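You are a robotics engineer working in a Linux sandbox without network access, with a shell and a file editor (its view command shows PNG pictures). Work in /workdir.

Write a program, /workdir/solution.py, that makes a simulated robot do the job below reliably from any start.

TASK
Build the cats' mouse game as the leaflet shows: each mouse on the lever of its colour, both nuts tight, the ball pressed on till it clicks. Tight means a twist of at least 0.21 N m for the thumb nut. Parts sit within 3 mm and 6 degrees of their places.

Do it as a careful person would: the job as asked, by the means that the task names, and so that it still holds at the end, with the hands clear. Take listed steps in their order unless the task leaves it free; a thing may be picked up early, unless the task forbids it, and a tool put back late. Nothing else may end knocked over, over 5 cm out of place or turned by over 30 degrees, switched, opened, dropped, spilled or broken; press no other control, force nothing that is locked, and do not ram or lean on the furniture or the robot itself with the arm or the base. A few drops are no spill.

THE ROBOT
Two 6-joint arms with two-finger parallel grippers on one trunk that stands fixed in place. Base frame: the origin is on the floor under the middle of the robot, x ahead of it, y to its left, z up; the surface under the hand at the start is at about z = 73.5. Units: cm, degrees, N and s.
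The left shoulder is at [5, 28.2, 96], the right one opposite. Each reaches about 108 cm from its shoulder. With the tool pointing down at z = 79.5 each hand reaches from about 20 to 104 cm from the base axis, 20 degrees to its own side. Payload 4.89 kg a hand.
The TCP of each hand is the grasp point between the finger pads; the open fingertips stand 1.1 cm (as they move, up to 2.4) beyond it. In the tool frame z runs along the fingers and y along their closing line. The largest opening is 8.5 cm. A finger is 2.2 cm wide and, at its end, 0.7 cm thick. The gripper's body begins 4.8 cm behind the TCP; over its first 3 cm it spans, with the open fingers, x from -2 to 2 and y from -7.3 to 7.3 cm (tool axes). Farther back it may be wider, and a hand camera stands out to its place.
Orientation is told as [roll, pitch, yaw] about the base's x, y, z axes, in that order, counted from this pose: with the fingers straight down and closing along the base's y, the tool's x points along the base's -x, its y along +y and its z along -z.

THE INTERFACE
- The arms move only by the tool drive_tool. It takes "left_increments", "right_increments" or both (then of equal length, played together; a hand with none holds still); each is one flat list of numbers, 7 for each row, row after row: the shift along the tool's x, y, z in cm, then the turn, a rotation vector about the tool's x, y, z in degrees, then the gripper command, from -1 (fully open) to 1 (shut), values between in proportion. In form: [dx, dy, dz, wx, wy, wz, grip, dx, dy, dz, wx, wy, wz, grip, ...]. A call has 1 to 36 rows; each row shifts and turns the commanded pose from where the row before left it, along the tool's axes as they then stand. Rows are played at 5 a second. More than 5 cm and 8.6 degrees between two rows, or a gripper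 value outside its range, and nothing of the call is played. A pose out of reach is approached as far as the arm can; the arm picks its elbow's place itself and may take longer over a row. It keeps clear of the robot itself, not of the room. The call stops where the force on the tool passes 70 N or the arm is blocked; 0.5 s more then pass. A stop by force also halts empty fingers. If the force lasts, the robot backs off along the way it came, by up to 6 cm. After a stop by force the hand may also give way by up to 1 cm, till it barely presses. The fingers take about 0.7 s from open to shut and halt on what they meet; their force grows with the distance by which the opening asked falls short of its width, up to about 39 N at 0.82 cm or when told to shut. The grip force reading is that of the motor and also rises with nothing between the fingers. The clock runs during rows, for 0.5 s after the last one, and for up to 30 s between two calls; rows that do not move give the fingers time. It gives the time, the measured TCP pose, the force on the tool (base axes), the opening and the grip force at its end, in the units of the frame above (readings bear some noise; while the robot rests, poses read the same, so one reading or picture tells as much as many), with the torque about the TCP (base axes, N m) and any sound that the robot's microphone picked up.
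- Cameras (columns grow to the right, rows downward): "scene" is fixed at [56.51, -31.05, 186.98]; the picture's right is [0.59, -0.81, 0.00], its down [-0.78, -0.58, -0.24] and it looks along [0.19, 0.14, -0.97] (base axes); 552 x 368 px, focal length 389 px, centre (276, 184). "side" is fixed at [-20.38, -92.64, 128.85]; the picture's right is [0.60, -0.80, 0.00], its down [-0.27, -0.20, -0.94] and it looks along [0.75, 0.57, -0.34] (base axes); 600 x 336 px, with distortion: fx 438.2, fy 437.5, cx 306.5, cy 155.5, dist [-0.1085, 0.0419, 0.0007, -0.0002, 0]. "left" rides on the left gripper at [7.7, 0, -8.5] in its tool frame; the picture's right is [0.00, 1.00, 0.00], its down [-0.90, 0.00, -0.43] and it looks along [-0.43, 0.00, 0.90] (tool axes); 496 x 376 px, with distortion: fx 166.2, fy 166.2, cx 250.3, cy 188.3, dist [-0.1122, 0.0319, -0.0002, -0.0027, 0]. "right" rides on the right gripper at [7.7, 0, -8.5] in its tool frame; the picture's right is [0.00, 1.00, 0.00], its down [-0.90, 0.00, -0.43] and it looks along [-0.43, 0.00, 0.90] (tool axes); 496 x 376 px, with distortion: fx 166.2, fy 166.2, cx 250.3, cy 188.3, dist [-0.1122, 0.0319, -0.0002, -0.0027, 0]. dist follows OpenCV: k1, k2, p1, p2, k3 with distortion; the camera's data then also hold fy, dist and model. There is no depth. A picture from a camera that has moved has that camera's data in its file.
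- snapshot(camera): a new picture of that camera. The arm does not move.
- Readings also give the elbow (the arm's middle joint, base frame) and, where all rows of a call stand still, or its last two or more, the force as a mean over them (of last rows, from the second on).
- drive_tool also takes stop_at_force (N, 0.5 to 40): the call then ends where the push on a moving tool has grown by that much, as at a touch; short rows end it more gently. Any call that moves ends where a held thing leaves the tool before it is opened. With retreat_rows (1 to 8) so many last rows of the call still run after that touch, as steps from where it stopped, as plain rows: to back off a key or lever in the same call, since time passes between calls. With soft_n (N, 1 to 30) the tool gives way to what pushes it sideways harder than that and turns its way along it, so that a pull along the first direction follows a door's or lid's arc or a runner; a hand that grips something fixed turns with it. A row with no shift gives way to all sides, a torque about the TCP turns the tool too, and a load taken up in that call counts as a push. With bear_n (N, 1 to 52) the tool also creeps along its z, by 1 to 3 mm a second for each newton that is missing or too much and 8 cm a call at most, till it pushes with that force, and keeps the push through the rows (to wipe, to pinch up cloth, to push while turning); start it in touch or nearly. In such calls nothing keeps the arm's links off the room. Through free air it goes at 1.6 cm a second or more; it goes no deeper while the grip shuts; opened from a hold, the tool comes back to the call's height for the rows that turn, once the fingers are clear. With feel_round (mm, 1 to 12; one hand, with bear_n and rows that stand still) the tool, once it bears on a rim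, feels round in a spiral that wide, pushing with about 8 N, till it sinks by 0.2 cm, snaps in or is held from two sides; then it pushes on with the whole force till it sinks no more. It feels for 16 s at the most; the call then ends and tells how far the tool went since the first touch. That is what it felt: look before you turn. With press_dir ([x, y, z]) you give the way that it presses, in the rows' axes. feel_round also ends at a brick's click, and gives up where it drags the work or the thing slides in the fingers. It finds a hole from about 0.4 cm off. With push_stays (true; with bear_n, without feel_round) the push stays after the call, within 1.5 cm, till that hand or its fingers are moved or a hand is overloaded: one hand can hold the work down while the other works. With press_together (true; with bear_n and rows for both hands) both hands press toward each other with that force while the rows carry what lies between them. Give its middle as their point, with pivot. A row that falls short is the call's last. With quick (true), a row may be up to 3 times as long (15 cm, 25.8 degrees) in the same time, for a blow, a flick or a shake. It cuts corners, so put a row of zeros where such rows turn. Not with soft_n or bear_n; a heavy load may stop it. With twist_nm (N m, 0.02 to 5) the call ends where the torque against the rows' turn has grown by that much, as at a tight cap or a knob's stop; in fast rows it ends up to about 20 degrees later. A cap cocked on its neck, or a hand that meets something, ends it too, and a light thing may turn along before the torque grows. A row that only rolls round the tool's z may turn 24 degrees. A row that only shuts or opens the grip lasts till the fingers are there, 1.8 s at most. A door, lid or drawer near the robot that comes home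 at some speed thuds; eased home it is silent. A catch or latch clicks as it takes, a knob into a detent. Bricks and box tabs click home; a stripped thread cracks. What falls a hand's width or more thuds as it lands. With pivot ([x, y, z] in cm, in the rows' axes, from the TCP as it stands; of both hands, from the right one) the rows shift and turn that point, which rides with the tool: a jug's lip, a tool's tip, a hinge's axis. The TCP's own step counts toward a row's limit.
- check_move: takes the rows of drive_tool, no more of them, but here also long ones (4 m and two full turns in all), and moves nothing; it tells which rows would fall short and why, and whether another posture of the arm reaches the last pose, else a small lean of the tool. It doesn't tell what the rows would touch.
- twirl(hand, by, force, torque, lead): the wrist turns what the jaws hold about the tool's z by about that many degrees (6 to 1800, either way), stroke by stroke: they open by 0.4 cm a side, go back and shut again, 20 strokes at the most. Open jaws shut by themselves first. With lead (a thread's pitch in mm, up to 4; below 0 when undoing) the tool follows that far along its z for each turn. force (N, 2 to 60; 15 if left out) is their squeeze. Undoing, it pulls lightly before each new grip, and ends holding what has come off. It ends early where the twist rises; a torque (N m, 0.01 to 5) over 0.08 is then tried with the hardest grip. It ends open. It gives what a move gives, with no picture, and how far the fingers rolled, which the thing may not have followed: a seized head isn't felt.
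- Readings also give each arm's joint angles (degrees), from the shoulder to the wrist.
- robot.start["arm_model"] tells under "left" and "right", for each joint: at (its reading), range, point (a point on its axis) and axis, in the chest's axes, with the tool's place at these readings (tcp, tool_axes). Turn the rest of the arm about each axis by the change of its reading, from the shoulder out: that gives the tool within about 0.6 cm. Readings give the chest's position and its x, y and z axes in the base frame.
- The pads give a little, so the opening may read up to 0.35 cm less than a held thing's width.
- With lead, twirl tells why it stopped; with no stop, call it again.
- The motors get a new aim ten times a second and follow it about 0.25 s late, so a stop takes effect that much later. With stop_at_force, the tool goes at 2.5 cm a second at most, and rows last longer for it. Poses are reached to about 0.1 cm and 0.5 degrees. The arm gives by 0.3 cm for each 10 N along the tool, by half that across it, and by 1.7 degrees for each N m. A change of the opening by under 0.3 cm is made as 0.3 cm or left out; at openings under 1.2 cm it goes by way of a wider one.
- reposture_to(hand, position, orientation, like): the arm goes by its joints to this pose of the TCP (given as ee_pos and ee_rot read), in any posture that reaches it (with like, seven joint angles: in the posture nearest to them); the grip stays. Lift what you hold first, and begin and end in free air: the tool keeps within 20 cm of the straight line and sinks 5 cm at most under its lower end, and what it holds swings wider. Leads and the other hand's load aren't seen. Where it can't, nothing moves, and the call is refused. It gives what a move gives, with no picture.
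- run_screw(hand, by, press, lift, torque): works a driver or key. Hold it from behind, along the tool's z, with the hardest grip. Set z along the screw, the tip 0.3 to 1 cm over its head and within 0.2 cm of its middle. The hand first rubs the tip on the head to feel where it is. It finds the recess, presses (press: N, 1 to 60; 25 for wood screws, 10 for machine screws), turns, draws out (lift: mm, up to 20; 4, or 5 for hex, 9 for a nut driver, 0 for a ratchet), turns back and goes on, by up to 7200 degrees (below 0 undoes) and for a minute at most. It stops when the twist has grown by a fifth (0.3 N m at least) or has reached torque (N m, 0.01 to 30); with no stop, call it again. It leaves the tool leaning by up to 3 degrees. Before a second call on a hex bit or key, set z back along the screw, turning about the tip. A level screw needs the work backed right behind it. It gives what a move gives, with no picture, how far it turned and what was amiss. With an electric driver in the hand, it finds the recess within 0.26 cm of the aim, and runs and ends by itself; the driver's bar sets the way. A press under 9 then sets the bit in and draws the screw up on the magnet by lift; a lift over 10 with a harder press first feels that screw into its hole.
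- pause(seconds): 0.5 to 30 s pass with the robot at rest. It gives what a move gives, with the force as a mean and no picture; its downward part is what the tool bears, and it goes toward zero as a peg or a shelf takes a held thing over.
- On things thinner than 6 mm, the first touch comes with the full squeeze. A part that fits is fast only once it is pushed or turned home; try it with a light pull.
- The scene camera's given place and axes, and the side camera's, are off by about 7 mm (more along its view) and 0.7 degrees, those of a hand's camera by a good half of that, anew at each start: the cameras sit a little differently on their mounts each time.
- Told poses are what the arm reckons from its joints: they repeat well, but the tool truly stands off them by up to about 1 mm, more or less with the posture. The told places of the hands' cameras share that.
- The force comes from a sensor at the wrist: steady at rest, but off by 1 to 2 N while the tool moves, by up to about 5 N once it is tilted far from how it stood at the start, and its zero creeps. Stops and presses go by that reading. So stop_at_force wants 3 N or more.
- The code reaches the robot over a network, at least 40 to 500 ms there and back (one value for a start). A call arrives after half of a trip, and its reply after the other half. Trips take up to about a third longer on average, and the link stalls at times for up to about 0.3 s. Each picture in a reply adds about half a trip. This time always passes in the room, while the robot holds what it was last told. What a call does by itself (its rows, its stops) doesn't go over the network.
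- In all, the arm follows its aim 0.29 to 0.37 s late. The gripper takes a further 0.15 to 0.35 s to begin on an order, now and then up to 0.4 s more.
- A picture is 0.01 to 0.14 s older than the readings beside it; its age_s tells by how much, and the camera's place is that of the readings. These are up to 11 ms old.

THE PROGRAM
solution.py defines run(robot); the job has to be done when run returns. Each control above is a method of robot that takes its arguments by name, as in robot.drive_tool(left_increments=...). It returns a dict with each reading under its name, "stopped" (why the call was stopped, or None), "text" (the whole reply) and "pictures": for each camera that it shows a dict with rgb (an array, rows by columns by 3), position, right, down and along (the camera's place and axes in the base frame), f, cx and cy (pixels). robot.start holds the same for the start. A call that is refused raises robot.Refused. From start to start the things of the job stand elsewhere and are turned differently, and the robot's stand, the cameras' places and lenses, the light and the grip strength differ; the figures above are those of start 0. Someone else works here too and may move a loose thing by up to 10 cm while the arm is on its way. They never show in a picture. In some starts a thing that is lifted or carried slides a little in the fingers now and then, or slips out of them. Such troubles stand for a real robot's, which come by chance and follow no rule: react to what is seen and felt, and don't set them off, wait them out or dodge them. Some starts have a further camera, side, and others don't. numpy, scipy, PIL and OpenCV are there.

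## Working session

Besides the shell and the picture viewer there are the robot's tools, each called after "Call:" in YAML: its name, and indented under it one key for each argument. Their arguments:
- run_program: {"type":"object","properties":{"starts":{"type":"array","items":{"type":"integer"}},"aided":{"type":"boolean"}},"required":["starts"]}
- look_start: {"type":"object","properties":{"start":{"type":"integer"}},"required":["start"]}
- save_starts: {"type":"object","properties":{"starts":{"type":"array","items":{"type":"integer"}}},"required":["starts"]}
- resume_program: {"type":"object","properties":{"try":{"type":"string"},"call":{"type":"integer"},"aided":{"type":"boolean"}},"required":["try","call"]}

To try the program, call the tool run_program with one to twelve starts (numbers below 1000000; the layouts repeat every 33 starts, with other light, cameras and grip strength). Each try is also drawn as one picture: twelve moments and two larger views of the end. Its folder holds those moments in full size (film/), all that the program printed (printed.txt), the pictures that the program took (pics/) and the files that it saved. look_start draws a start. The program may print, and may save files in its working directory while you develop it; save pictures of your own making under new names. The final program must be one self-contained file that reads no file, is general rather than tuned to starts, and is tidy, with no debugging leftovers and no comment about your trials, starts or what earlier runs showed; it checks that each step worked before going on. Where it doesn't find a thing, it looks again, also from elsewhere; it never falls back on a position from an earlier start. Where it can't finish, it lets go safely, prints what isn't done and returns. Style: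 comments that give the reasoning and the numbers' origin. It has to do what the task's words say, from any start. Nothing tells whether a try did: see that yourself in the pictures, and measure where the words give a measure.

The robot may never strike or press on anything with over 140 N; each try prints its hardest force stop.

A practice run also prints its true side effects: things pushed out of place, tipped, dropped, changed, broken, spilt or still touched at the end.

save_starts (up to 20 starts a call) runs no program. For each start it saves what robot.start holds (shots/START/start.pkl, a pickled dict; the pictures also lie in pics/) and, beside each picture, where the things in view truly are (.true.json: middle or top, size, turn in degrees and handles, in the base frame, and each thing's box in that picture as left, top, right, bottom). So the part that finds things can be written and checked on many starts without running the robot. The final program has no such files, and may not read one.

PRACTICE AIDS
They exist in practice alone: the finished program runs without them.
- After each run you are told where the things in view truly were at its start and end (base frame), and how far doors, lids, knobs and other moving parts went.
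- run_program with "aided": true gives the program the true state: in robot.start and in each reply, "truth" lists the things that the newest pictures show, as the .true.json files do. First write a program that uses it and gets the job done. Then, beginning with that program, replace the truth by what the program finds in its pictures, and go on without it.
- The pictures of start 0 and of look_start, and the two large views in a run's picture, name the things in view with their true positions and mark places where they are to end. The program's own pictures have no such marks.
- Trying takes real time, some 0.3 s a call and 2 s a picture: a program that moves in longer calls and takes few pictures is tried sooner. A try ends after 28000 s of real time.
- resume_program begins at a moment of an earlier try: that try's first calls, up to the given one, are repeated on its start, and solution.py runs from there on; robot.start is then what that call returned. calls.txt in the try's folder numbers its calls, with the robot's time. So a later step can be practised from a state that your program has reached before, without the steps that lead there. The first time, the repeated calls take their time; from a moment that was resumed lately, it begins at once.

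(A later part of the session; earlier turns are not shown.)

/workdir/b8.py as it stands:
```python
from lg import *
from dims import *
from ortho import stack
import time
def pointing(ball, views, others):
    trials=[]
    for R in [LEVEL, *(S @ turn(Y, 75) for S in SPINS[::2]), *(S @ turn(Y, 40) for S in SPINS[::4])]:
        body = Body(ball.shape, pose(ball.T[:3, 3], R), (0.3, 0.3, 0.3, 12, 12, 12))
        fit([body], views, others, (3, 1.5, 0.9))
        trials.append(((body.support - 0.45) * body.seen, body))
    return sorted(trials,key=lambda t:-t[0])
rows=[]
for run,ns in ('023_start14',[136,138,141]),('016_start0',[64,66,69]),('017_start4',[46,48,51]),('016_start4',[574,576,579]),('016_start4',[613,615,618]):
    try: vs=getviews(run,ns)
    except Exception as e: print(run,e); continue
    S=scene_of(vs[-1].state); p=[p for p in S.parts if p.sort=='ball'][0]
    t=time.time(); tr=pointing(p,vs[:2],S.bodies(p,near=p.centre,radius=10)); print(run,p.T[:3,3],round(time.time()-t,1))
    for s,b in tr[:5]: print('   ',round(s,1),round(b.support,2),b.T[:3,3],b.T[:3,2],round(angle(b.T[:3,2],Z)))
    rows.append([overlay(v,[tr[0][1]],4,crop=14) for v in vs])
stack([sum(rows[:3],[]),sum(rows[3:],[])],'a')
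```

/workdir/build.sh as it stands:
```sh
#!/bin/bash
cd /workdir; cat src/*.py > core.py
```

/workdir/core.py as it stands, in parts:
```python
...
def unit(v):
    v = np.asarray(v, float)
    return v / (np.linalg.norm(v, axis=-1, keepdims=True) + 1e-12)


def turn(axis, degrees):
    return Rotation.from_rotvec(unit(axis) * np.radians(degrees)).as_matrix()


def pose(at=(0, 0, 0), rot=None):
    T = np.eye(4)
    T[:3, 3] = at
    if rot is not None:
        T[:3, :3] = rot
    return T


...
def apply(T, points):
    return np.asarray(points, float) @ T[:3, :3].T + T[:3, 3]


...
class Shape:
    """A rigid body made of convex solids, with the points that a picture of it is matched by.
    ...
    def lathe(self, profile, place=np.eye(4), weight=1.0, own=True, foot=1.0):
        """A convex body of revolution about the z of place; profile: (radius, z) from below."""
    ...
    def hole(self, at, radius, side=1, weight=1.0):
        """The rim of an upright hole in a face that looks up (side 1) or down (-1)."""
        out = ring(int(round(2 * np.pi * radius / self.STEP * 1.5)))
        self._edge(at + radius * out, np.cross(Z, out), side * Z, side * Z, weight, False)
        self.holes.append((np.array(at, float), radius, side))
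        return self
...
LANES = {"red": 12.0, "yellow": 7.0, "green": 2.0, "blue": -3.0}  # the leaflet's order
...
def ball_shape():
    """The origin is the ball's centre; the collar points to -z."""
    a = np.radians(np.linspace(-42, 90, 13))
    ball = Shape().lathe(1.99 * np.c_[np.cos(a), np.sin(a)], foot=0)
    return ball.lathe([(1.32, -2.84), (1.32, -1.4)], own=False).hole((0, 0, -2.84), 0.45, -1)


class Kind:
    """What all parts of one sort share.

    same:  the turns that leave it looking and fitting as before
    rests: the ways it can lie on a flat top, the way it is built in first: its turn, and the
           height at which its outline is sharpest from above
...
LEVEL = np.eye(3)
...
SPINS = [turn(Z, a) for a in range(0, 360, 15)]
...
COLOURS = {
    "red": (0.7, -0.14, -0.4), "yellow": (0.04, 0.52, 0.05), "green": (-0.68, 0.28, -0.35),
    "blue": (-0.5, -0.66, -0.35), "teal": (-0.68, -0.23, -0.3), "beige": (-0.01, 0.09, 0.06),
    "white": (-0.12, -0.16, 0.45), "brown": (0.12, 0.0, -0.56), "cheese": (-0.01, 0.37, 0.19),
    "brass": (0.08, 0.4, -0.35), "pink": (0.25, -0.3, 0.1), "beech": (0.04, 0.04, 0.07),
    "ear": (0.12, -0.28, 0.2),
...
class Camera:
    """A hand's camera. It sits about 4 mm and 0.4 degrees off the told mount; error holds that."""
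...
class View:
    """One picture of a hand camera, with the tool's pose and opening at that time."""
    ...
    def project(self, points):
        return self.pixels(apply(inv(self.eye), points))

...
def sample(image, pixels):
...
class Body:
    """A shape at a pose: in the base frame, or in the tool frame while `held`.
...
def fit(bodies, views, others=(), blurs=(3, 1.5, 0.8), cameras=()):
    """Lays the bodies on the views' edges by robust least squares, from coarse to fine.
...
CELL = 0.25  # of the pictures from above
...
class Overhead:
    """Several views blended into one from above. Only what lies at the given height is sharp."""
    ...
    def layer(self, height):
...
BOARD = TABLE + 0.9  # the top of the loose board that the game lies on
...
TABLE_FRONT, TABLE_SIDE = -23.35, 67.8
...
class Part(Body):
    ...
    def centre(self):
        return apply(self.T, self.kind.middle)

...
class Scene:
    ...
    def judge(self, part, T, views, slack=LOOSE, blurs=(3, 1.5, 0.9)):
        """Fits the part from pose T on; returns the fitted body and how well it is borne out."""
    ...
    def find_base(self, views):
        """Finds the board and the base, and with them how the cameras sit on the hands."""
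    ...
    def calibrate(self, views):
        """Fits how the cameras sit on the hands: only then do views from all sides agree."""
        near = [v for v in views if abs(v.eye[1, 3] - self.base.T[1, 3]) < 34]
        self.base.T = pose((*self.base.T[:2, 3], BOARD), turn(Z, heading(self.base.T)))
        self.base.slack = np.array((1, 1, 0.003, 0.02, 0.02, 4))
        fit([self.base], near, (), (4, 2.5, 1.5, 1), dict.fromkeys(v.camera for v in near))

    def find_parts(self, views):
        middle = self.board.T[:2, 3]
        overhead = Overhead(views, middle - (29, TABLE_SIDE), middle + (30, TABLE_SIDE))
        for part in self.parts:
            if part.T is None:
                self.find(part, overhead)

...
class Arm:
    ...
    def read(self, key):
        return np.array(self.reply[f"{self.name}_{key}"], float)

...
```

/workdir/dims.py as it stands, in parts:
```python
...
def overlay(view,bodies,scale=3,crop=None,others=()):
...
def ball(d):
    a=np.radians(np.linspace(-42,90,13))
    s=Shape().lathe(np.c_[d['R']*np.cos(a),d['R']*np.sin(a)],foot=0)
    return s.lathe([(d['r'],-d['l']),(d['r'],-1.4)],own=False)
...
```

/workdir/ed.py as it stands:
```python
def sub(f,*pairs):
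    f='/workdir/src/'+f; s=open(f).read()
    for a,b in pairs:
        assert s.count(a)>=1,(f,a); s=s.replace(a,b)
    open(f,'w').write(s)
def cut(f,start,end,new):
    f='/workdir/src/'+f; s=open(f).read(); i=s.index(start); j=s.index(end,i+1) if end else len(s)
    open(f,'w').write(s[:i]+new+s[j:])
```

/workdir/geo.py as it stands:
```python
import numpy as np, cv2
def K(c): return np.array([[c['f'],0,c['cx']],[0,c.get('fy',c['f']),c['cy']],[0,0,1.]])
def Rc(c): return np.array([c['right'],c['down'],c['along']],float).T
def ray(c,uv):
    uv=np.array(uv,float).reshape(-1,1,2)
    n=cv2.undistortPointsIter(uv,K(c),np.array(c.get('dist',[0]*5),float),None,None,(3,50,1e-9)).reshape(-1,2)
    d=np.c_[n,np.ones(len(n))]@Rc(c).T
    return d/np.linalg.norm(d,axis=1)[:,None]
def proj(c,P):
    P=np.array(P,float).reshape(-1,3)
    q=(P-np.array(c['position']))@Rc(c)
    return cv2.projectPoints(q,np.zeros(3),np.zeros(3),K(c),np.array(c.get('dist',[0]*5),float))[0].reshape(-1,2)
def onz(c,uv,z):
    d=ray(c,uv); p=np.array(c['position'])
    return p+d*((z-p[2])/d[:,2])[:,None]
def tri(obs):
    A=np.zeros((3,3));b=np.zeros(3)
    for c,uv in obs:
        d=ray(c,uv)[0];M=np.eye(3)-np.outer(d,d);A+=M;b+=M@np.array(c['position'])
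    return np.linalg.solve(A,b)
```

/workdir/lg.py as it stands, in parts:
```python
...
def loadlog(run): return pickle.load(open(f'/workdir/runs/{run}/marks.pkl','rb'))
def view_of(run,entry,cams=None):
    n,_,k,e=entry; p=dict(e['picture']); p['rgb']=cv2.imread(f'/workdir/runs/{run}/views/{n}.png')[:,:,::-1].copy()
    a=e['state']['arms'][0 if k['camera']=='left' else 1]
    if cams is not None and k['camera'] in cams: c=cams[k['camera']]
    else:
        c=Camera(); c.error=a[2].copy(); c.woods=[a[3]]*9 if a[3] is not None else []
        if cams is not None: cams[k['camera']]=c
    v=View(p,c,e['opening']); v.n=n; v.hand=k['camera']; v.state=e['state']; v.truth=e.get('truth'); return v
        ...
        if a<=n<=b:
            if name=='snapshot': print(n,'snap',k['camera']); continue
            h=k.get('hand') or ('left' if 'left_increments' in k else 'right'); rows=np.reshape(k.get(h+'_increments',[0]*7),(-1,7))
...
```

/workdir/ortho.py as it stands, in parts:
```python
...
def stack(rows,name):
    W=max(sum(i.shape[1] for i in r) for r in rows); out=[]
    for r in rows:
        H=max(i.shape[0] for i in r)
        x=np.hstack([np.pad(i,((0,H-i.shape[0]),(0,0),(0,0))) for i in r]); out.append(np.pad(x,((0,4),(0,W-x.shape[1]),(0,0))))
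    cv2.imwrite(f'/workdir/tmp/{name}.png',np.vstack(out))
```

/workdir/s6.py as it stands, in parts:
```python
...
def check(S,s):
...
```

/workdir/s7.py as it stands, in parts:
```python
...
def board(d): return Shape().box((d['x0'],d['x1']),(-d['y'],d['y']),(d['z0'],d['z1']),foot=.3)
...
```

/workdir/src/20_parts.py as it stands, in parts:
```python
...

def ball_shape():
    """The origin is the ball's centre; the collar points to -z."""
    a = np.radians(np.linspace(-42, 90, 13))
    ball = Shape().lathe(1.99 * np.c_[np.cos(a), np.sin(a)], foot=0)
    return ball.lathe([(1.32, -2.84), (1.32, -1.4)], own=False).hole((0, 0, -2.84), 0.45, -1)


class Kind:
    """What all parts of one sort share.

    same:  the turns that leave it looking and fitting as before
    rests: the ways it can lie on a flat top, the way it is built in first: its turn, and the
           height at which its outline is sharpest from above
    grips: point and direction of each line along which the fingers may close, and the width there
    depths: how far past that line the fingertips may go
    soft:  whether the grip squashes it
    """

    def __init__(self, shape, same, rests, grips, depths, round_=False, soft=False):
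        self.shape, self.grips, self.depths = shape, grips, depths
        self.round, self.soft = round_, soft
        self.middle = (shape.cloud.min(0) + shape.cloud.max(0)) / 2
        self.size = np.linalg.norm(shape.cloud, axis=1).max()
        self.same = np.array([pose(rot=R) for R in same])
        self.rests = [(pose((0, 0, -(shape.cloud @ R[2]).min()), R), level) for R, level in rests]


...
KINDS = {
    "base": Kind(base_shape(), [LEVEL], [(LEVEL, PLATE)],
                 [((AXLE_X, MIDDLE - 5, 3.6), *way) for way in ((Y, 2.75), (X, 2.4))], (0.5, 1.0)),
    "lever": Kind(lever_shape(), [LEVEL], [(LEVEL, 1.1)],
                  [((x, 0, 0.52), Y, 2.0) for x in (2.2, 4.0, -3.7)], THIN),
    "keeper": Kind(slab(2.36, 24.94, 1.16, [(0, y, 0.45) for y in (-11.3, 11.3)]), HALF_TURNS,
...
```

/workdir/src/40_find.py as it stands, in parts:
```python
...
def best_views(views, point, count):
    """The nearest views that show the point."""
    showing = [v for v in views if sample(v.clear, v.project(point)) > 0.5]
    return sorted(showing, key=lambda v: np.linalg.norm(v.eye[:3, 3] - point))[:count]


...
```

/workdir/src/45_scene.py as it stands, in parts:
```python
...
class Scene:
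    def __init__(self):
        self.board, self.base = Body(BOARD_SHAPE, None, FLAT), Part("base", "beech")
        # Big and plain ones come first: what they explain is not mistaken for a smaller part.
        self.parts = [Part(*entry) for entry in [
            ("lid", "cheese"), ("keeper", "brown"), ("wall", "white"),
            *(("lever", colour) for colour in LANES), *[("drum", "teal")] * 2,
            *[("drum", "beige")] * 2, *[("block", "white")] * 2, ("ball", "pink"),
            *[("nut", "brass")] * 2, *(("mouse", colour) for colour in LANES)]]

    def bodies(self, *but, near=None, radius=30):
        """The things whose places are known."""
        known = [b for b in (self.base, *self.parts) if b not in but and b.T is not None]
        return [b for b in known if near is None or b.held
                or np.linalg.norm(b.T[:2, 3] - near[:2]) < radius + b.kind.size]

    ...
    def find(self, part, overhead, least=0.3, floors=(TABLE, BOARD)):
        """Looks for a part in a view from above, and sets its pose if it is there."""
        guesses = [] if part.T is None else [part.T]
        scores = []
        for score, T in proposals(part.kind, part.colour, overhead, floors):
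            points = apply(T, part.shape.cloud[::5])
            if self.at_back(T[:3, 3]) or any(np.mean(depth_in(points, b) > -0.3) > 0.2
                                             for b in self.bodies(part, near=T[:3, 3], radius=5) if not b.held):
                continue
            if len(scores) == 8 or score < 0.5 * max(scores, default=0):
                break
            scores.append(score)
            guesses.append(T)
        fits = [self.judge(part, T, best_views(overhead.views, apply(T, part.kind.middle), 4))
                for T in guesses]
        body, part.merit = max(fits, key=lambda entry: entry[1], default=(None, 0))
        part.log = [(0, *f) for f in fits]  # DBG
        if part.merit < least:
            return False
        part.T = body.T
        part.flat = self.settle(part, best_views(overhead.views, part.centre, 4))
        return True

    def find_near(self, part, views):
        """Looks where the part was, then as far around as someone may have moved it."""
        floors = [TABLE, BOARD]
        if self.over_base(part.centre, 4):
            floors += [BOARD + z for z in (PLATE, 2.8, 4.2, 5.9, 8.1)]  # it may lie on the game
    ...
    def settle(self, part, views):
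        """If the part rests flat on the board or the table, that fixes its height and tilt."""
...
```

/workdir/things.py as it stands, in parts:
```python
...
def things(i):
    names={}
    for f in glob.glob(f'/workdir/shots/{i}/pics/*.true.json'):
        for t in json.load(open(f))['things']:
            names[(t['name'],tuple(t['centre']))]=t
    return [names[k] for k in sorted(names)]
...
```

```bash
cd /workdir; python3 - <<'EOF'
s=open('b8.py').read()
i=s.index('def pointing'); j=s.index('rows=[]')
s=s[:i]+'''a = np.radians(np.linspace(-42, 90, 13))
COLLAR = Shape().lathe(1.99 * np.c_[np.cos(a), np.sin(a)], weight=0).lathe([(1.32, -2.84), (1.32, -1.4)], own=False).hole((0, 0, -2.84), 0.45, -1)
def pointing(ball, views, others):
    trials=[]
    for R in [LEVEL, *(S @ turn(Y, 75) for S in SPINS)]:
        body = Body(COLLAR, pose(ball.T[:3, 3], R), (0.1, 0.1, 0.1, 4, 4, 5))
        fit([body], views, others, (2, 1))
        trials.append(((body.support - 0.45) * body.seen, body))
    return sorted(trials,key=lambda t:-t[0])
'''+s[j:]
s=s.replace("rows.append([overlay(v,[tr[0][1]]","b,m=S.judge(p,tr[0][1].T,vs[:2]); print('  ->',b.T[:3,3],b.T[:3,2],round(m,2)); rows.append([overlay(v,[b]")
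open('b8.py','w').write(s)
EOF
python3 b8.py
```

```text
023_start14 [ 78.53 -34.72  76.09] 0.3
    32.7 0.83 [ 78.44 -34.69  76.26] [-0.22 -0.95  0.22] 77
    32.3 0.82 [ 78.46 -34.68  76.26] [-0.19 -0.96  0.22] 78
    15.2 0.63 [ 78.48 -34.71  76.13] [-0.34 -0.89  0.31] 72
    7.7 0.63 [ 78.59 -34.76  76.09] [ 0.5  -0.81  0.3 ] 72
    7.6 0.55 [ 78.58 -34.73  76.28] [0.93 0.04 0.37] 68
  -> [ 78.44 -34.69  76.29] [-0.21 -0.96  0.2 ] 0.73
016_start0 [ 64.73 -20.29  75.31] 0.3
    17.9 0.81 [ 64.77 -20.25  75.32] [ 0.38 -0.87  0.31] 72
    16.0 0.89 [ 64.78 -20.24  75.37] [ 0.43 -0.87  0.23] 77
    9.2 0.59 [ 64.87 -20.24  75.34] [-0.09 -0.94  0.34] 70
    7.3 0.67 [ 64.68 -20.29  75.31] [ 0.67 -0.69  0.26] 75
    5.9 0.54 [ 64.94 -20.26  75.34] [-0.03 -0.96  0.27] 74
  -> [ 64.81 -20.26  75.45] [ 0.4  -0.85  0.33] 0.72
017_start4 [ 72.16 -16.48  77.22] 0.4
    10.7 0.78 [ 72.16 -16.48  77.25] [-0.02 -0.    1.  ] 1
    -0.9 0.44 [ 72.17 -16.48  77.32] [ 0.95 -0.03  0.3 ] 72
    -2.5 0.41 [ 72.14 -16.53  77.26] [0.9  0.21 0.38] 68
    -3.6 0.41 [ 72.14 -16.51  77.31] [ 0.93 -0.26  0.28] 74
    -4.0 0.39 [ 72.12 -16.44  77.15] [-0.2 -0.9  0.4] 67
  -> [ 72.15 -16.47  77.21] [-0.03  0.01  1.  ] 0.85
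016_start4 [ 81.83 -48.29  76.33] 0.2
    9.0 0.78 [ 81.84 -48.28  76.32] [-0.01  0.    1.  ] 1
    -1.8 0.42 [ 81.78 -48.36  76.32] [-0.48  0.85  0.22] 77
    -1.9 0.42 [ 81.78 -48.14  76.23] [ 0.15 -0.91  0.38] 68
    -2.0 0.41 [ 81.85 -48.37  76.39] [ 0.44 -0.86  0.24] 76
    -2.6 0.42 [ 81.88 -48.28  76.39] [ 0.97 -0.19  0.18] 80
  -> [ 81.84 -48.28  76.34] [-0.   -0.02  1.  ] 0.76
016_start4 [ 78.63 -12.81  95.24] 0.4
    2.7 0.49 [ 78.59 -12.62  95.14] [ 0.29 -0.87  0.39] 67
    2.0 0.48 [ 78.66 -12.75  95.31] [ 0.9  -0.23  0.38] 68
    1.3 0.47 [ 78.63 -12.73  95.26] [ 0.77 -0.54  0.34] 70
    0.5 0.46 [ 78.65 -12.7   95.3 ] [ 0.82 -0.45  0.36] 69
    0.3 0.46 [ 78.62 -12.88  95.21] [0.06 0.91 0.41] 66
  -> [ 78.64 -12.77  95.25] [ 0.31 -0.83  0.46] 0.68
```

View /workdir/tmp/a.png

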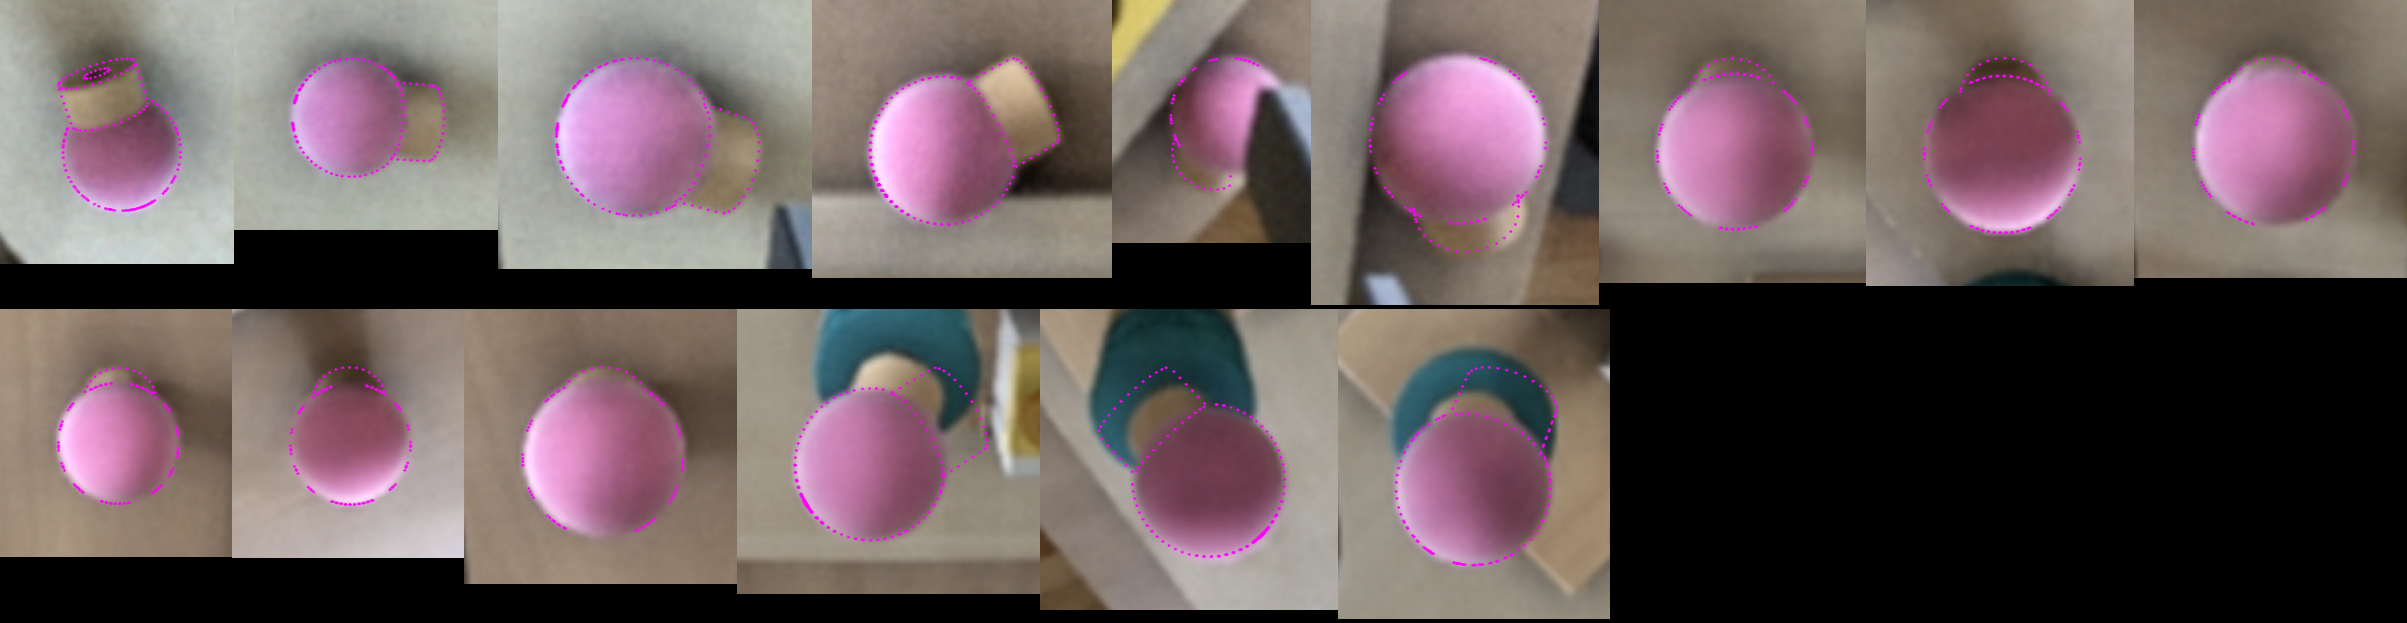

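```bash
cd /workdir; python3 - <<'EOF'
from ed import *
cut('20_parts.py','def ball_shape():','class Kind:','''def ball_shape(weight=1.0):
    """The origin is the ball's centre; the collar points to -z. weight is that of the sphere."""
    a = np.radians(np.linspace(-42, 90, 13))
    ball = Shape().lathe(1.99 * np.c_[np.cos(a), np.sin(a)], weight=weight, foot=0)
    return ball.lathe([(1.32, -2.84), (1.32, -1.4)], own=False).hole((0, 0, -2.84), 0.45, -1)


''')
s=open('src/40_find.py').read().rstrip('\n')+'''


def pointing(ball, views, others):
    """The pose of a fitted ball, turned so that its collar fits too. The sphere fits at any turn,
    so here only the collar's edges count; with too few of them, the pose stays."""
    collar, best = ball_shape(weight=0), (4.0, ball.T)
    for R in (LEVEL, *(S @ KINDS["ball"].rests[1][0][:3, :3] for S in SPINS)):
        body = Body(collar, pose(ball.T[:3, 3], R), (0.1, 0.1, 0.1, 4, 4, 5))
        fit([body], views, others, (2, 1))
        best = max(best, ((body.support - 0.45) * body.seen, body.T), key=lambda entry: entry[0])
    return best[1]
'''
open('src/40_find.py','w').write(s+'\n\n')
sub('45_scene.py',('''        part.T = body.T
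        part.flat = self.settle(part, best_views(overhead.views, part.centre, 4))
''','''        part.T = body.T
        views = best_views(overhead.views, part.centre, 4)
        if part.sort == "ball":
            T = pointing(part, views, self.bodies(part, near=part.centre, radius=12))
            body, part.merit = self.judge(part, T, views)
            part.T = body.T
        part.flat = self.settle(part, views)
'''))
EOF
./build.sh; cat s6.py all6.sh data.py; cat things.py; ls runs
```

```text
from data import *
from things import things
import time,sys,pickle
np.set_printoptions(precision=2,suppress=True,linewidth=200)
def check(S,s):
    TT=things(s); out=[]
    for p in S.parts:
        tr=[t for t in TT if p.sort in t['name'] and (p.colour in t['name'] or p.sort not in('lever','mouse','drum'))]
        bad=p.T is None
        if not bad:
            tilt=angle(p.T[:3,2],Z); tilt=min(tilt,180-tilt) if len(p.kind.same) in(4,48) else tilt
            if tr:
                t=min(tr,key=lambda t:np.linalg.norm(p.centre-t['centre'])); d=np.linalg.norm(p.centre-t['centre'])
                bad=(d>.6 or abs(tilt-t['tilt'])>25) and not(p.sort=='drum' and d>4 and tilt<30)
            bad=bad or p.merit<.45
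        if bad: out.append(f"\n   {p.name} true {[(t['centre'],t['tilt']) for t in tr]} "+' '.join(f"({sc:.2f} {b.T[0,3]:.0f},{b.T[1,3]:.0f} t{angle(b.T[:3,2],Z):.0f} s{b.support:.2f} f{b.fill:.2f})" for sc,b,m in p.log))
    out.insert(0,' '.join(f'{p.merit*100:.0f}/{p.lean:.0f}' if p.T is not None else '-' for p in S.parts))
    return out
if __name__=='__main__':
  for s in map(int,sys.argv[1:]):
    V=views(f'008_start{s}'); t=time.time(); S=Scene(); ok=S.find_base(V); t1=time.time(); S.find_parts(V)
    print(s,ok,f'{t1-t:.0f}+{time.time()-t1:.0f}s',S.base.T[:3,3],S.board.T[:3,3]-S.base.T[:3,3],f'{S.board.support:.2f}',*check(S,s),flush=True)
    pickle.dump(([b.T for b in (S.board,S.base,*S.parts)],V[0].camera.error,V[-1].camera.error),open(f'tmp/scene{s}.pkl','wb'))
export OMP_NUM_THREADS=1; python3 s6.py 2 3 4 8 9 10 > tmp/o1 & python3 s6.py 14 17 18 22 25 31 > tmp/o2; wait; cat tmp/o1 tmp/o2
from core import *
import glob,json,os
def pictures(run,skip0=True):
    out=[]
    for f in sorted(glob.glob(f'/workdir/runs/{run}/pics/*.json'),key=lambda f:int(os.path.basename(f).split('_')[0])):
        b=os.path.basename(f)
        if 'true' in b or not ('left' in b or 'right' in b) or (skip0 and b.startswith('000')): continue
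        p=json.load(open(f)); p['rgb']=cv2.imread(f[:-5]+'.png')[:,:,::-1].copy(); p['hand']='left' if 'left' in b else 'right'; p['name']=b[:-5]
        out.append(p)
    return out
def views(run,opening=8.5):
    cams={'left':Camera(),'right':Camera()}
    V=[]
    for p in pictures(run):
        v=View(p,cams[p['hand']],opening); v.hand=p['hand']; v.name=p['name']; V.append(v)
    return V
STARTS=[2,3,4,8,9,10,14,17,18,22,25,31]
import json,glob,sys
def things(i):
    names={}
    for f in glob.glob(f'/workdir/shots/{i}/pics/*.true.json'):
        for t in json.load(open(f))['things']:
            names[(t['name'],tuple(t['centre']))]=t
    return [names[k] for k in sorted(names)]
if __name__=='__main__':
    for i in sys.argv[1:]:
        print('---',i)
        for t in things(i): print(t['name'].ljust(18),t['centre'],t['size'],t['yaw'],t['tilt'],t['foot_top_z'],{k:v for k,v in t.items() if k not in('name','centre','size','yaw','tilt','foot_top_z','box')})
003_start0
004_start0
004_start4
005_start0
006_start0
007_start0
008_start10
008_start14
008_start17
008_start18
008_start2
008_start22
008_start25
008_start3
008_start31
008_start4
008_start8
008_start9
009_start2
009_start22
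009_start8
010_start2
011_start8
012_start2
012_start8
013_start8
014_start8
015_start8
016_start0
016_start14
016_start31
016_start4
017_start4
018_start4
019_start4
020_start4
021_start4
022_start14
023_start14
```

```bash
cd /workdir; cat > s9.py <<'EOF'
"""s9.py run ... : offline survey test from any run; writes tmp/top_<run>.png"""
from data import *
from lg import loadlog
from s6 import check
import time,sys,pickle
def sviews(run):
    if run.startswith('008'): return views(run)
    M,L=loadlog(run); cams={'left':Camera(),'right':Camera()}; V=[]
    for n,name,k,e in [l for l in L if l[1]=='snapshot'][:20]:
        p=dict(e['picture']); p['rgb']=cv2.imread(f'/workdir/runs/{run}/views/{n}.png')[:,:,::-1].copy()
        V.append(View(p,cams[k['camera']],e['opening']))
    return V
def top(S,V,name):
    mid=S.board.T[:2,3]; O=Overhead(V,mid-(29,TABLE_SIDE),mid+(30,TABLE_SIDE)); c=O.layer(BOARD+1.2)[0]
    g=c[...,2]; rgb=np.dstack([g-(c[...,0]+2*c[...,1])/3,g+(c[...,1]-c[...,0])/3,g+(2*c[...,0]+c[...,1])/3])
    im=np.clip(np.exp(rgb)*(115,130,145),0,255).astype(np.uint8)[::-1,::-1]; k=2; im=cv2.resize(im,None,fx=k,fy=k)
    H,W=im.shape[:2]
    for p in S.parts:
        if p.T is None: continue
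        uv=(apply(p.T,p.shape.cloud)[:,:2]-O.low)/CELL*k; uv=np.c_[W-uv[:,1],H-uv[:,0]]
        h=cv2.convexHull(uv.astype(np.int32)); cv2.polylines(im,[h],True,(255,0,255),1)
        cv2.putText(im,f'{p.colour[0]}{p.sort[:2]}{p.merit*100:.0f}',tuple(int(x) for x in uv.max(0)),0,.35,(0,0,0))
    cv2.putText(im,name,(3,12),0,.5,(255,255,255)); cv2.imwrite(f'tmp/top_{name}.png',im)
if __name__=='__main__':
  for run in sys.argv[1:]:
    s=int(run.split('start')[1])%33
    V=sviews(run); t=time.time(); S=Scene(); ok=S.find_base(V[:14]); S.calibrate(V); t1=time.time(); S.find_parts(V)
    print(run,ok,f'{t1-t:.0f}+{time.time()-t1:.0f}s',*check(S,s),flush=True); top(S,V,run)
EOF
export OMP_NUM_THREADS=1; python3 s9.py 016_start0 > tmp/o1 & python3 s9.py 016_start31; wait; cat tmp/o1; python3 -c "
import cv2,numpy as np
cv2.imwrite('tmp/a.png',np.vstack([cv2.imread(f'tmp/top_016_start{s}.png')[:470] for s in (0,31)]))"
```

```text
016_start31 True 6+34s 93/0 74/22 94/0 77/0 80/0 81/0 80/0 91/16 90/0 89/0 88/17 95/10 93/0 94/75 92/0 59/0 65/0 - 85/0 91/0 
   yellow mouse true [([69.4, 24.9, 75.7], 0)] (0.00 86,54 t110 s0.78 f0.09) (0.00 63,51 t82 s0.29 f0.14) (0.00 89,55 t91 s0.48 f0.09) (0.00 88,56 t30 s0.90 f0.09) (0.00 60,50 t3 s0.27 f0.14) (0.00 61,38 t4 s0.46 f0.15) (0.00 60,52 t92 s0.33 f0.13) (0.00 64,45 t93 s0.31 f0.13)
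016_start0 True 6+35s 94/0 77/0 92/0 77/0 82/0 78/0 81/0 88/0 86/0 83/0 83/0 92/0 89/8 91/75 91/0 44/22 74/92 - 72/0 89/0 
   brass nut true [] (0.00 79,16 t22 s0.63 f0.35) (0.00 89,28 t7 s0.58 f0.33) 
   yellow mouse true [([79.3, 16.4, 76.6], 0)] (0.00 89,28 t19 s0.65 f0.12) (0.00 90,28 t94 s0.63 f0.13) (0.00 87,28 t103 s0.51 f0.15)
```

View /workdir/tmp/a.png

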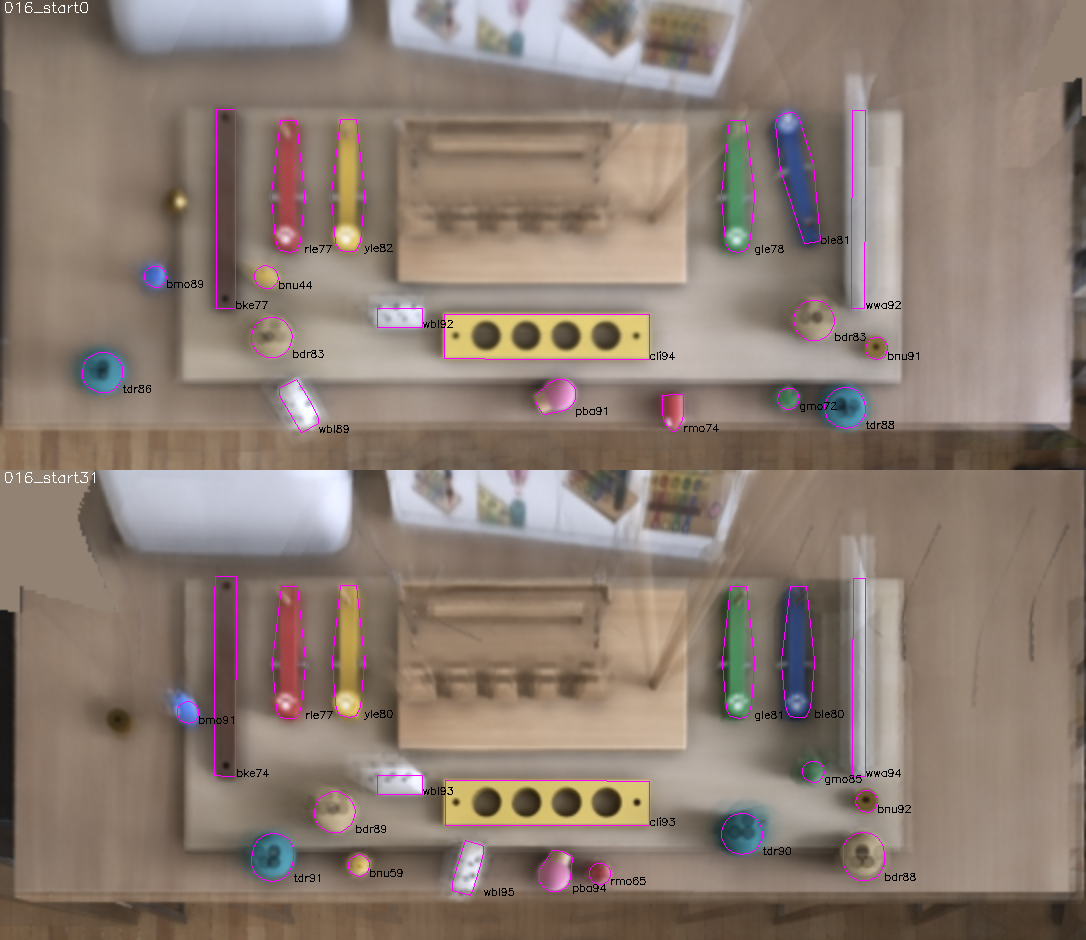

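```bash
cd /workdir; python3 - <<'EOF'
from ed import *
sub('45_scene.py',('''            *[("nut", "brass")] * 2, *(("mouse", colour) for colour in LANES)]]''','''            *(("mouse", colour) for colour in LANES), *[("nut", "brass")] * 2]]'''))
EOF
./build.sh; cat > s10.py <<'EOF'
from s9 import *
from ortho import stack
from dims import overlay
rows=[]
for run in sys.argv[1:]:
    V=sviews(run); S=Scene(); S.find_base(V[:14]); S.calibrate(V); S.find_parts(V)
    pickle.dump(([b.T for b in (S.board,S.base,*S.parts)],[(p.merit,p.flat) for p in S.parts],[v.error for v in V],V[0].camera.error,V[7].camera.error),open(f'tmp/sc_{run}.pkl','wb'))
    print(run,*check(S,int(run.split('start')[1])%33),flush=True)
EOF
export OMP_NUM_THREADS=1; python3 s10.py 016_start0 016_start4 008_start{2,3,8,9,10,14} > tmp/o1 & python3 s10.py 016_start31 016_start14 008_start{17,18,22,25,31,4} > tmp/o2; wait; cat tmp/o1 tmp/o2
```

```text
016_start0 94/0 77/0 92/0 77/0 82/0 78/0 81/0 88/0 86/0 83/0 83/0 92/0 89/8 91/75 74/92 79/0 71/0 88/0 44/20 38/8 
   yellow mouse true [([79.3, 16.4, 76.6], 0)] (0.00 71,-60 t0 s0.88 f0.45) (0.00 79,16 t5 s0.74 f0.43) (0.00 71,-60 t104 s0.66 f0.23) (0.00 79,15 t78 s0.53 f0.34) 
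   brass nut true [] (0.00 79,16 t20 s0.63 f0.35) (0.00 89,28 t7 s0.60 f0.32) 
   brass nut true [] (0.00 89,28 t8 s0.59 f0.33)
016_start4 96/0 76/22 93/0 82/0 85/0 82/0 80/0 90/0 86/14 89/0 88/12 93/0 85/90 81/67 89/0 87/0 90/0 91/0 94/0 86/0
008_start2 92/0 75/18 90/0 80/0 76/0 78/0 76/0 88/0 84/18 90/0 86/12 95/0 86/0 94/75 88/0 76/0 83/0 94/0 91/0 69/11
008_start3 94/0 86/0 92/0 70/0 83/0 81/0 77/0 90/12 87/0 84/0 63/10 95/11 90/0 70/75 67/0 61/0 84/0 89/0 91/0 89/0
008_start8 93/0 77/0 94/0 76/0 86/0 77/0 79/0 90/12 86/0 82/0 76/17 94/0 92/0 92/75 91/0 88/0 78/0 93/0 93/0 90/0
008_start9 94/0 82/0 92/0 68/5 79/0 80/0 76/0 88/0 85/14 87/0 82/0 93/0 78/90 84/75 75/88 80/0 63/0 87/0 92/0 75/5
008_start10 96/0 80/0 95/0 77/0 84/0 80/0 81/0 88/0 86/0 88/0 85/0 90/0 80/90 95/75 75/0 85/3 91/0 93/0 88/0 64/0 
   yellow mouse true [([74.3, 16.1, 76.6], 0)] (0.00 70,-60 t3 s0.87 f0.49) (0.00 74,16 t4 s0.78 f0.53) (0.00 86,34 t16 s0.76 f0.39) (0.00 74,15 t84 s0.52 f0.39) (0.00 69,-61 t103 s0.68 f0.22) (0.00 74,18 t102 s0.49 f0.39)
008_start14 96/0 79/0 93/0 79/0 85/0 80/0 79/0 93/12 88/0 88/0 82/0 95/0 93/10 94/75 82/0 88/9 91/92 94/0 91/0 63/6 
   yellow mouse true [([68.9, 16.7, 75.7], 0)] (0.00 76,-50 t9 s0.91 f0.48) (0.00 69,17 t1 s0.91 f0.45) (0.00 82,24 t5 s0.80 f0.45) (0.00 69,19 t104 s0.51 f0.32)
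016_start31 93/0 74/22 94/0 77/0 80/0 81/0 80/0 91/16 90/0 89/0 88/17 95/10 93/0 94/75 65/0 70/0 85/0 91/0 92/0 42/0 
   brass nut true [] (0.00 88,55 t7 s0.80 f0.26)
016_start14 96/0 78/19 94/0 81/0 83/0 80/0 80/0 91/11 88/0 82/0 82/0 94/0 91/10 93/75 83/0 84/8 92/92 91/0 93/0 66/3 
   yellow mouse true [([68.9, 16.7, 75.7], 0)] (0.00 76,-50 t8 s0.85 f0.50) (0.00 69,17 t1 s0.95 f0.42) (0.00 76,-51 t94 s0.65 f0.32) (0.00 82,24 t13 s0.84 f0.49)
008_start17 94/0 83/0 92/0 76/0 79/0 77/0 64/0 84/0 83/11 80/0 57/10 88/0 88/0 62/75 60/0 57/0 59/0 84/0 84/0 69/0
008_start18 92/0 79/0 82/0 82/0 80/0 78/0 74/0 90/0 88/0 87/0 83/11 94/0 88/0 81/75 65/0 89/74 74/0 87/92 87/6 86/9
008_start22 95/0 89/5 96/0 78/0 86/0 82/0 79/0 92/13 89/0 88/0 81/0 91/0 88/0 90/75 86/92 84/0 87/0 88/92 93/0 76/6
008_start25 95/0 81/0 93/0 81/0 82/0 82/0 82/0 90/18 86/15 88/10 83/0 96/0 94/10 89/75 83/0 92/92 73/0 88/0 93/0 65/10
008_start31 93/0 82/0 94/0 75/0 81/0 81/0 74/0 91/0 91/16 85/18 85/0 96/10 91/0 91/75 80/0 81/0 86/0 90/0 89/0 74/0
008_start4 95/0 82/0 93/0 80/0 85/0 82/0 79/0 89/0 82/12 88/0 84/14 90/0 84/90 95/0 87/0 85/0 83/0 87/0 94/0 89/0
```

```bash
cd /workdir; cat > s11.py <<'EOF'
from s9 import *
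from ortho import stack
from dims import overlay
import glob
def load(run):
    V=sviews(run); Ts,mf,errs,cl,cr=pickle.load(open(f'tmp/sc_{run}.pkl','rb')); S=Scene()
    V[0].camera.error=cl; V[7].camera.error=cr
    for v,e in zip(V,errs): v.error=e
    for b,T in zip((S.board,S.base,*S.parts),Ts): b.T=T
    for p,(m,f) in zip(S.parts,mf): p.merit,p.flat=m,f
    return S,V
RUNS=[f[7:-4] for f in sorted(glob.glob('tmp/sc_*.pkl'))]
def cols(p,V):
    pts=p.shape.cloud[::len(p.shape.cloud)//150+1]; pts=pts+.25*unit(pts.mean(0)-pts)
    return np.vstack([sample(v.colours,v.project(apply(p.T,pts))) for v in best_views(V,p.centre,4)])
if __name__=='__main__':
  from things import things
  NUTS={'016_start0':[(88.7,39.8),(71,-60)]}
  tiles=[]; allc={}
  for run in RUNS:
    S,V=load(run); s=int(run.split('start')[1]); out=[]
    ym=[p for p in S.parts if p.name=='yellow mouse'][0]; t=[t for t in things(s) if t['name']=='yellow mouse'][0]
    spots=[ym.centre]+[p.centre for p in S.parts if p.sort=='nut']
    if np.linalg.norm(ym.centre-t['centre'])>1: ym.T=pose(np.array(t['centre'])-2.25*Z)
    for p in S.parts: allc.setdefault(p.name,[]).append(np.median(cols(p,V),0))
    c=cols(ym,V); print(run.ljust(12),'mouse',np.median(c,0),c.std(0),'nuts',*[(np.median(cols(p,V),0),p.centre.round(0)) for p in S.parts if p.sort=='nut'])
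    row=[]
    for q in spots:
        for v in best_views(V,q,2):
            u=v.project(q).astype(int); im=np.pad(v.rgb,((20,20),(20,20),(0,0)))[u[1]:u[1]+40,u[0]:u[0]+40,::-1]; row.append(cv2.resize(im,None,fx=3,fy=3,interpolation=cv2.INTER_CUBIC))
    tiles.append(row)
  for k,v in allc.items(): print(k.ljust(14),np.median(v,0),np.min(v,0),np.max(v,0),COLOURS[k.split()[0]])
  stack([tiles[i]+tiles[i+1] for i in range(0,len(tiles),2)],'a')
EOF
python3 s11.py
```

```text
008_start10  mouse [0.02 0.29 0.11] [0.03 0.15 0.26] nuts (array([ 0.12,  0.45, -0.5 ], dtype=float32), array([86., 34., 74.])) (array([ 0.03,  0.31, -0.02], dtype=float32), array([74., 16., 75.]))
008_start14  mouse [0.03 0.26 0.06] [0.04 0.19 0.32] nuts (array([ 0.13,  0.46, -0.37], dtype=float32), array([82., 24., 75.])) (array([0.03, 0.3 , 0.07], dtype=float32), array([69., 17., 75.]))
008_start17  mouse [0.01 0.21 0.21] [0.06 0.16 0.34] nuts (array([ 0.15,  0.47, -0.77], dtype=float32), array([88., 29., 74.])) (array([ 0.15,  0.47, -0.85], dtype=float32), array([ 81., -50.,  75.]))
008_start18  mouse [0.02 0.42 0.19] [0.03 0.17 0.18] nuts (array([ 0.13,  0.48, -0.66], dtype=float32), array([78., 38., 74.])) (array([ 0.08,  0.41, -0.48], dtype=float32), array([ 65., -54.,  74.]))
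008_start2   mouse [0.03 0.26 0.08] [0.04 0.17 0.3 ] nuts (array([ 0.1 ,  0.43, -0.35], dtype=float32), array([ 76., -40.,  75.])) (array([ 0.12,  0.43, -0.55], dtype=float32), array([70., 39., 74.]))
008_start22  mouse [0.   0.29 0.19] [0.03 0.15 0.26] nuts (array([ 0.08,  0.39, -0.2 ], dtype=float32), array([ 65., -59.,  74.])) (array([ 0.11,  0.47, -0.75], dtype=float32), array([71., 28., 74.]))
008_start25  mouse [ 0.05  0.39 -0.04] [0.03 0.17 0.18] nuts (array([ 0.1 ,  0.45, -0.55], dtype=float32), array([64., 26., 74.])) (array([ 0.13,  0.47, -0.81], dtype=float32), array([ 65., -45.,  74.]))
008_start3   mouse [-0.01  0.25  0.19] [0.07 0.18 0.41] nuts (array([ 0.1 ,  0.47, -0.56], dtype=float32), array([65., 33., 74.])) (array([ 0.1 ,  0.41, -0.85], dtype=float32), array([ 64., -55.,  74.]))
008_start31  mouse [0.03 0.3  0.08] [0.04 0.18 0.38] nuts (array([ 0.09,  0.44, -0.56], dtype=float32), array([ 77., -39.,  75.])) (array([ 0.16,  0.49, -0.8 ], dtype=float32), array([88., 55., 74.]))
008_start4   mouse [0.03 0.3  0.06] [0.04 0.15 0.23] nuts (array([ 0.08,  0.43, -0.48], dtype=float32), array([ 64., -38.,  74.])) (array([ 0.14,  0.47, -0.55], dtype=float32), array([76., 37., 75.]))
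008_start8   mouse [0.01 0.3  0.17] [0.03 0.15 0.26] nuts (array([ 0.09,  0.44, -0.44], dtype=float32), array([75., 37., 74.])) (array([ 0.09,  0.42, -0.45], dtype=float32), array([ 71., -60.,  75.]))
008_start9   mouse [0.04 0.28 0.01] [0.04 0.15 0.32] nuts (array([ 0.12,  0.46, -0.69], dtype=float32), array([ 71., -45.,  75.])) (array([ 0.15,  0.46, -0.68], dtype=float32), array([66., 30., 74.]))
016_start0   mouse [0.02 0.24 0.21] [0.03 0.17 0.26] nuts (array([0.01, 0.28, 0.21], dtype=float32), array([79., 16., 75.])) (array([ 0.09,  0.36, -0.52], dtype=float32), array([89., 28., 74.]))
016_start14  mouse [0.03 0.24 0.06] [0.04 0.2  0.33] nuts (array([ 0.13,  0.46, -0.4 ], dtype=float32), array([82., 24., 75.])) (array([0.03, 0.3 , 0.05], dtype=float32), array([69., 17., 75.]))
016_start31  mouse [ 0.04  0.26 -0.  ] [0.04 0.18 0.4 ] nuts (array([ 0.11,  0.46, -0.6 ], dtype=float32), array([ 77., -39.,  75.])) (array([ 0.15,  0.5 , -1.01], dtype=float32), array([88., 56., 74.]))
016_start4   mouse [0.02 0.32 0.14] [0.03 0.15 0.17] nuts (array([ 0.06,  0.41, -0.21], dtype=float32), array([ 64., -38.,  74.])) (array([ 0.13,  0.47, -0.51], dtype=float32), array([76., 37., 75.]))
cheese lid     [-0.    0.34  0.17] [-0.02  0.28  0.07] [0.01 0.4  0.25] (-0.01, 0.37, 0.19)
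brown keeper   [ 0.09 -0.02 -0.55] [ 0.05 -0.04 -0.63] [ 0.12 -0.   -0.48] (0.12, 0.0, -0.56)
white wall     [-0.11 -0.16  0.43] [-0.13 -0.18 -0.02] [-0.08 -0.1   0.49] (-0.12, -0.16, 0.45)
red lever      [ 0.56 -0.13 -0.29] [ 0.51 -0.14 -0.39] [ 0.69 -0.11 -0.19] (0.7, -0.14, -0.4)
yellow lever   [0.04 0.45 0.02] [ 0.02  0.41 -0.06] [0.06 0.48 0.09] (0.04, 0.52, 0.05)
green lever    [-0.54  0.22 -0.26] [-0.62  0.17 -0.33] [-0.44  0.26 -0.19] (-0.68, 0.28, -0.35)
blue lever     [-0.31 -0.52 -0.5 ] [-0.4  -0.6  -0.96] [-0.21 -0.37 -0.25] (-0.5, -0.66, -0.35)
teal drum      [-0.72 -0.25 -0.24] [-0.75 -0.28 -0.44] [-0.66 -0.22 -0.06] (-0.68, -0.23, -0.3)
beige drum     [-0.02  0.07  0.11] [-0.04  0.04 -0.  ] [-0.    0.1   0.27] (-0.01, 0.09, 0.06)
white block    [-0.12 -0.17  0.51] [-0.13 -0.18  0.37] [-0.07 -0.12  0.66] (-0.12, -0.16, 0.45)
pink ball      [ 0.28 -0.35  0.06] [ 0.19 -0.37 -0.27] [ 0.35 -0.21  0.2 ] (0.25, -0.3, 0.1)
red mouse      [ 0.41 -0.16 -0.3 ] [ 0.31 -0.2  -0.58] [ 0.59 -0.12 -0.02] (0.7, -0.14, -0.4)
yellow mouse   [0.02 0.29 0.1 ] [-0.01  0.21 -0.04] [0.05 0.42 0.21] (0.04, 0.52, 0.05)
green mouse    [-0.48  0.1  -0.27] [-0.65  0.04 -0.6 ] [-0.4   0.21  0.  ] (-0.68, 0.28, -0.35)
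blue mouse     [-0.36 -0.6  -0.08] [-0.5  -0.69 -0.45] [-0.3  -0.41  0.1 ] (-0.5, -0.66, -0.35)
brass nut      [ 0.1   0.45 -0.54] [ 0.01  0.28 -1.01] [0.16 0.5  0.21] (0.08, 0.4, -0.35)
```

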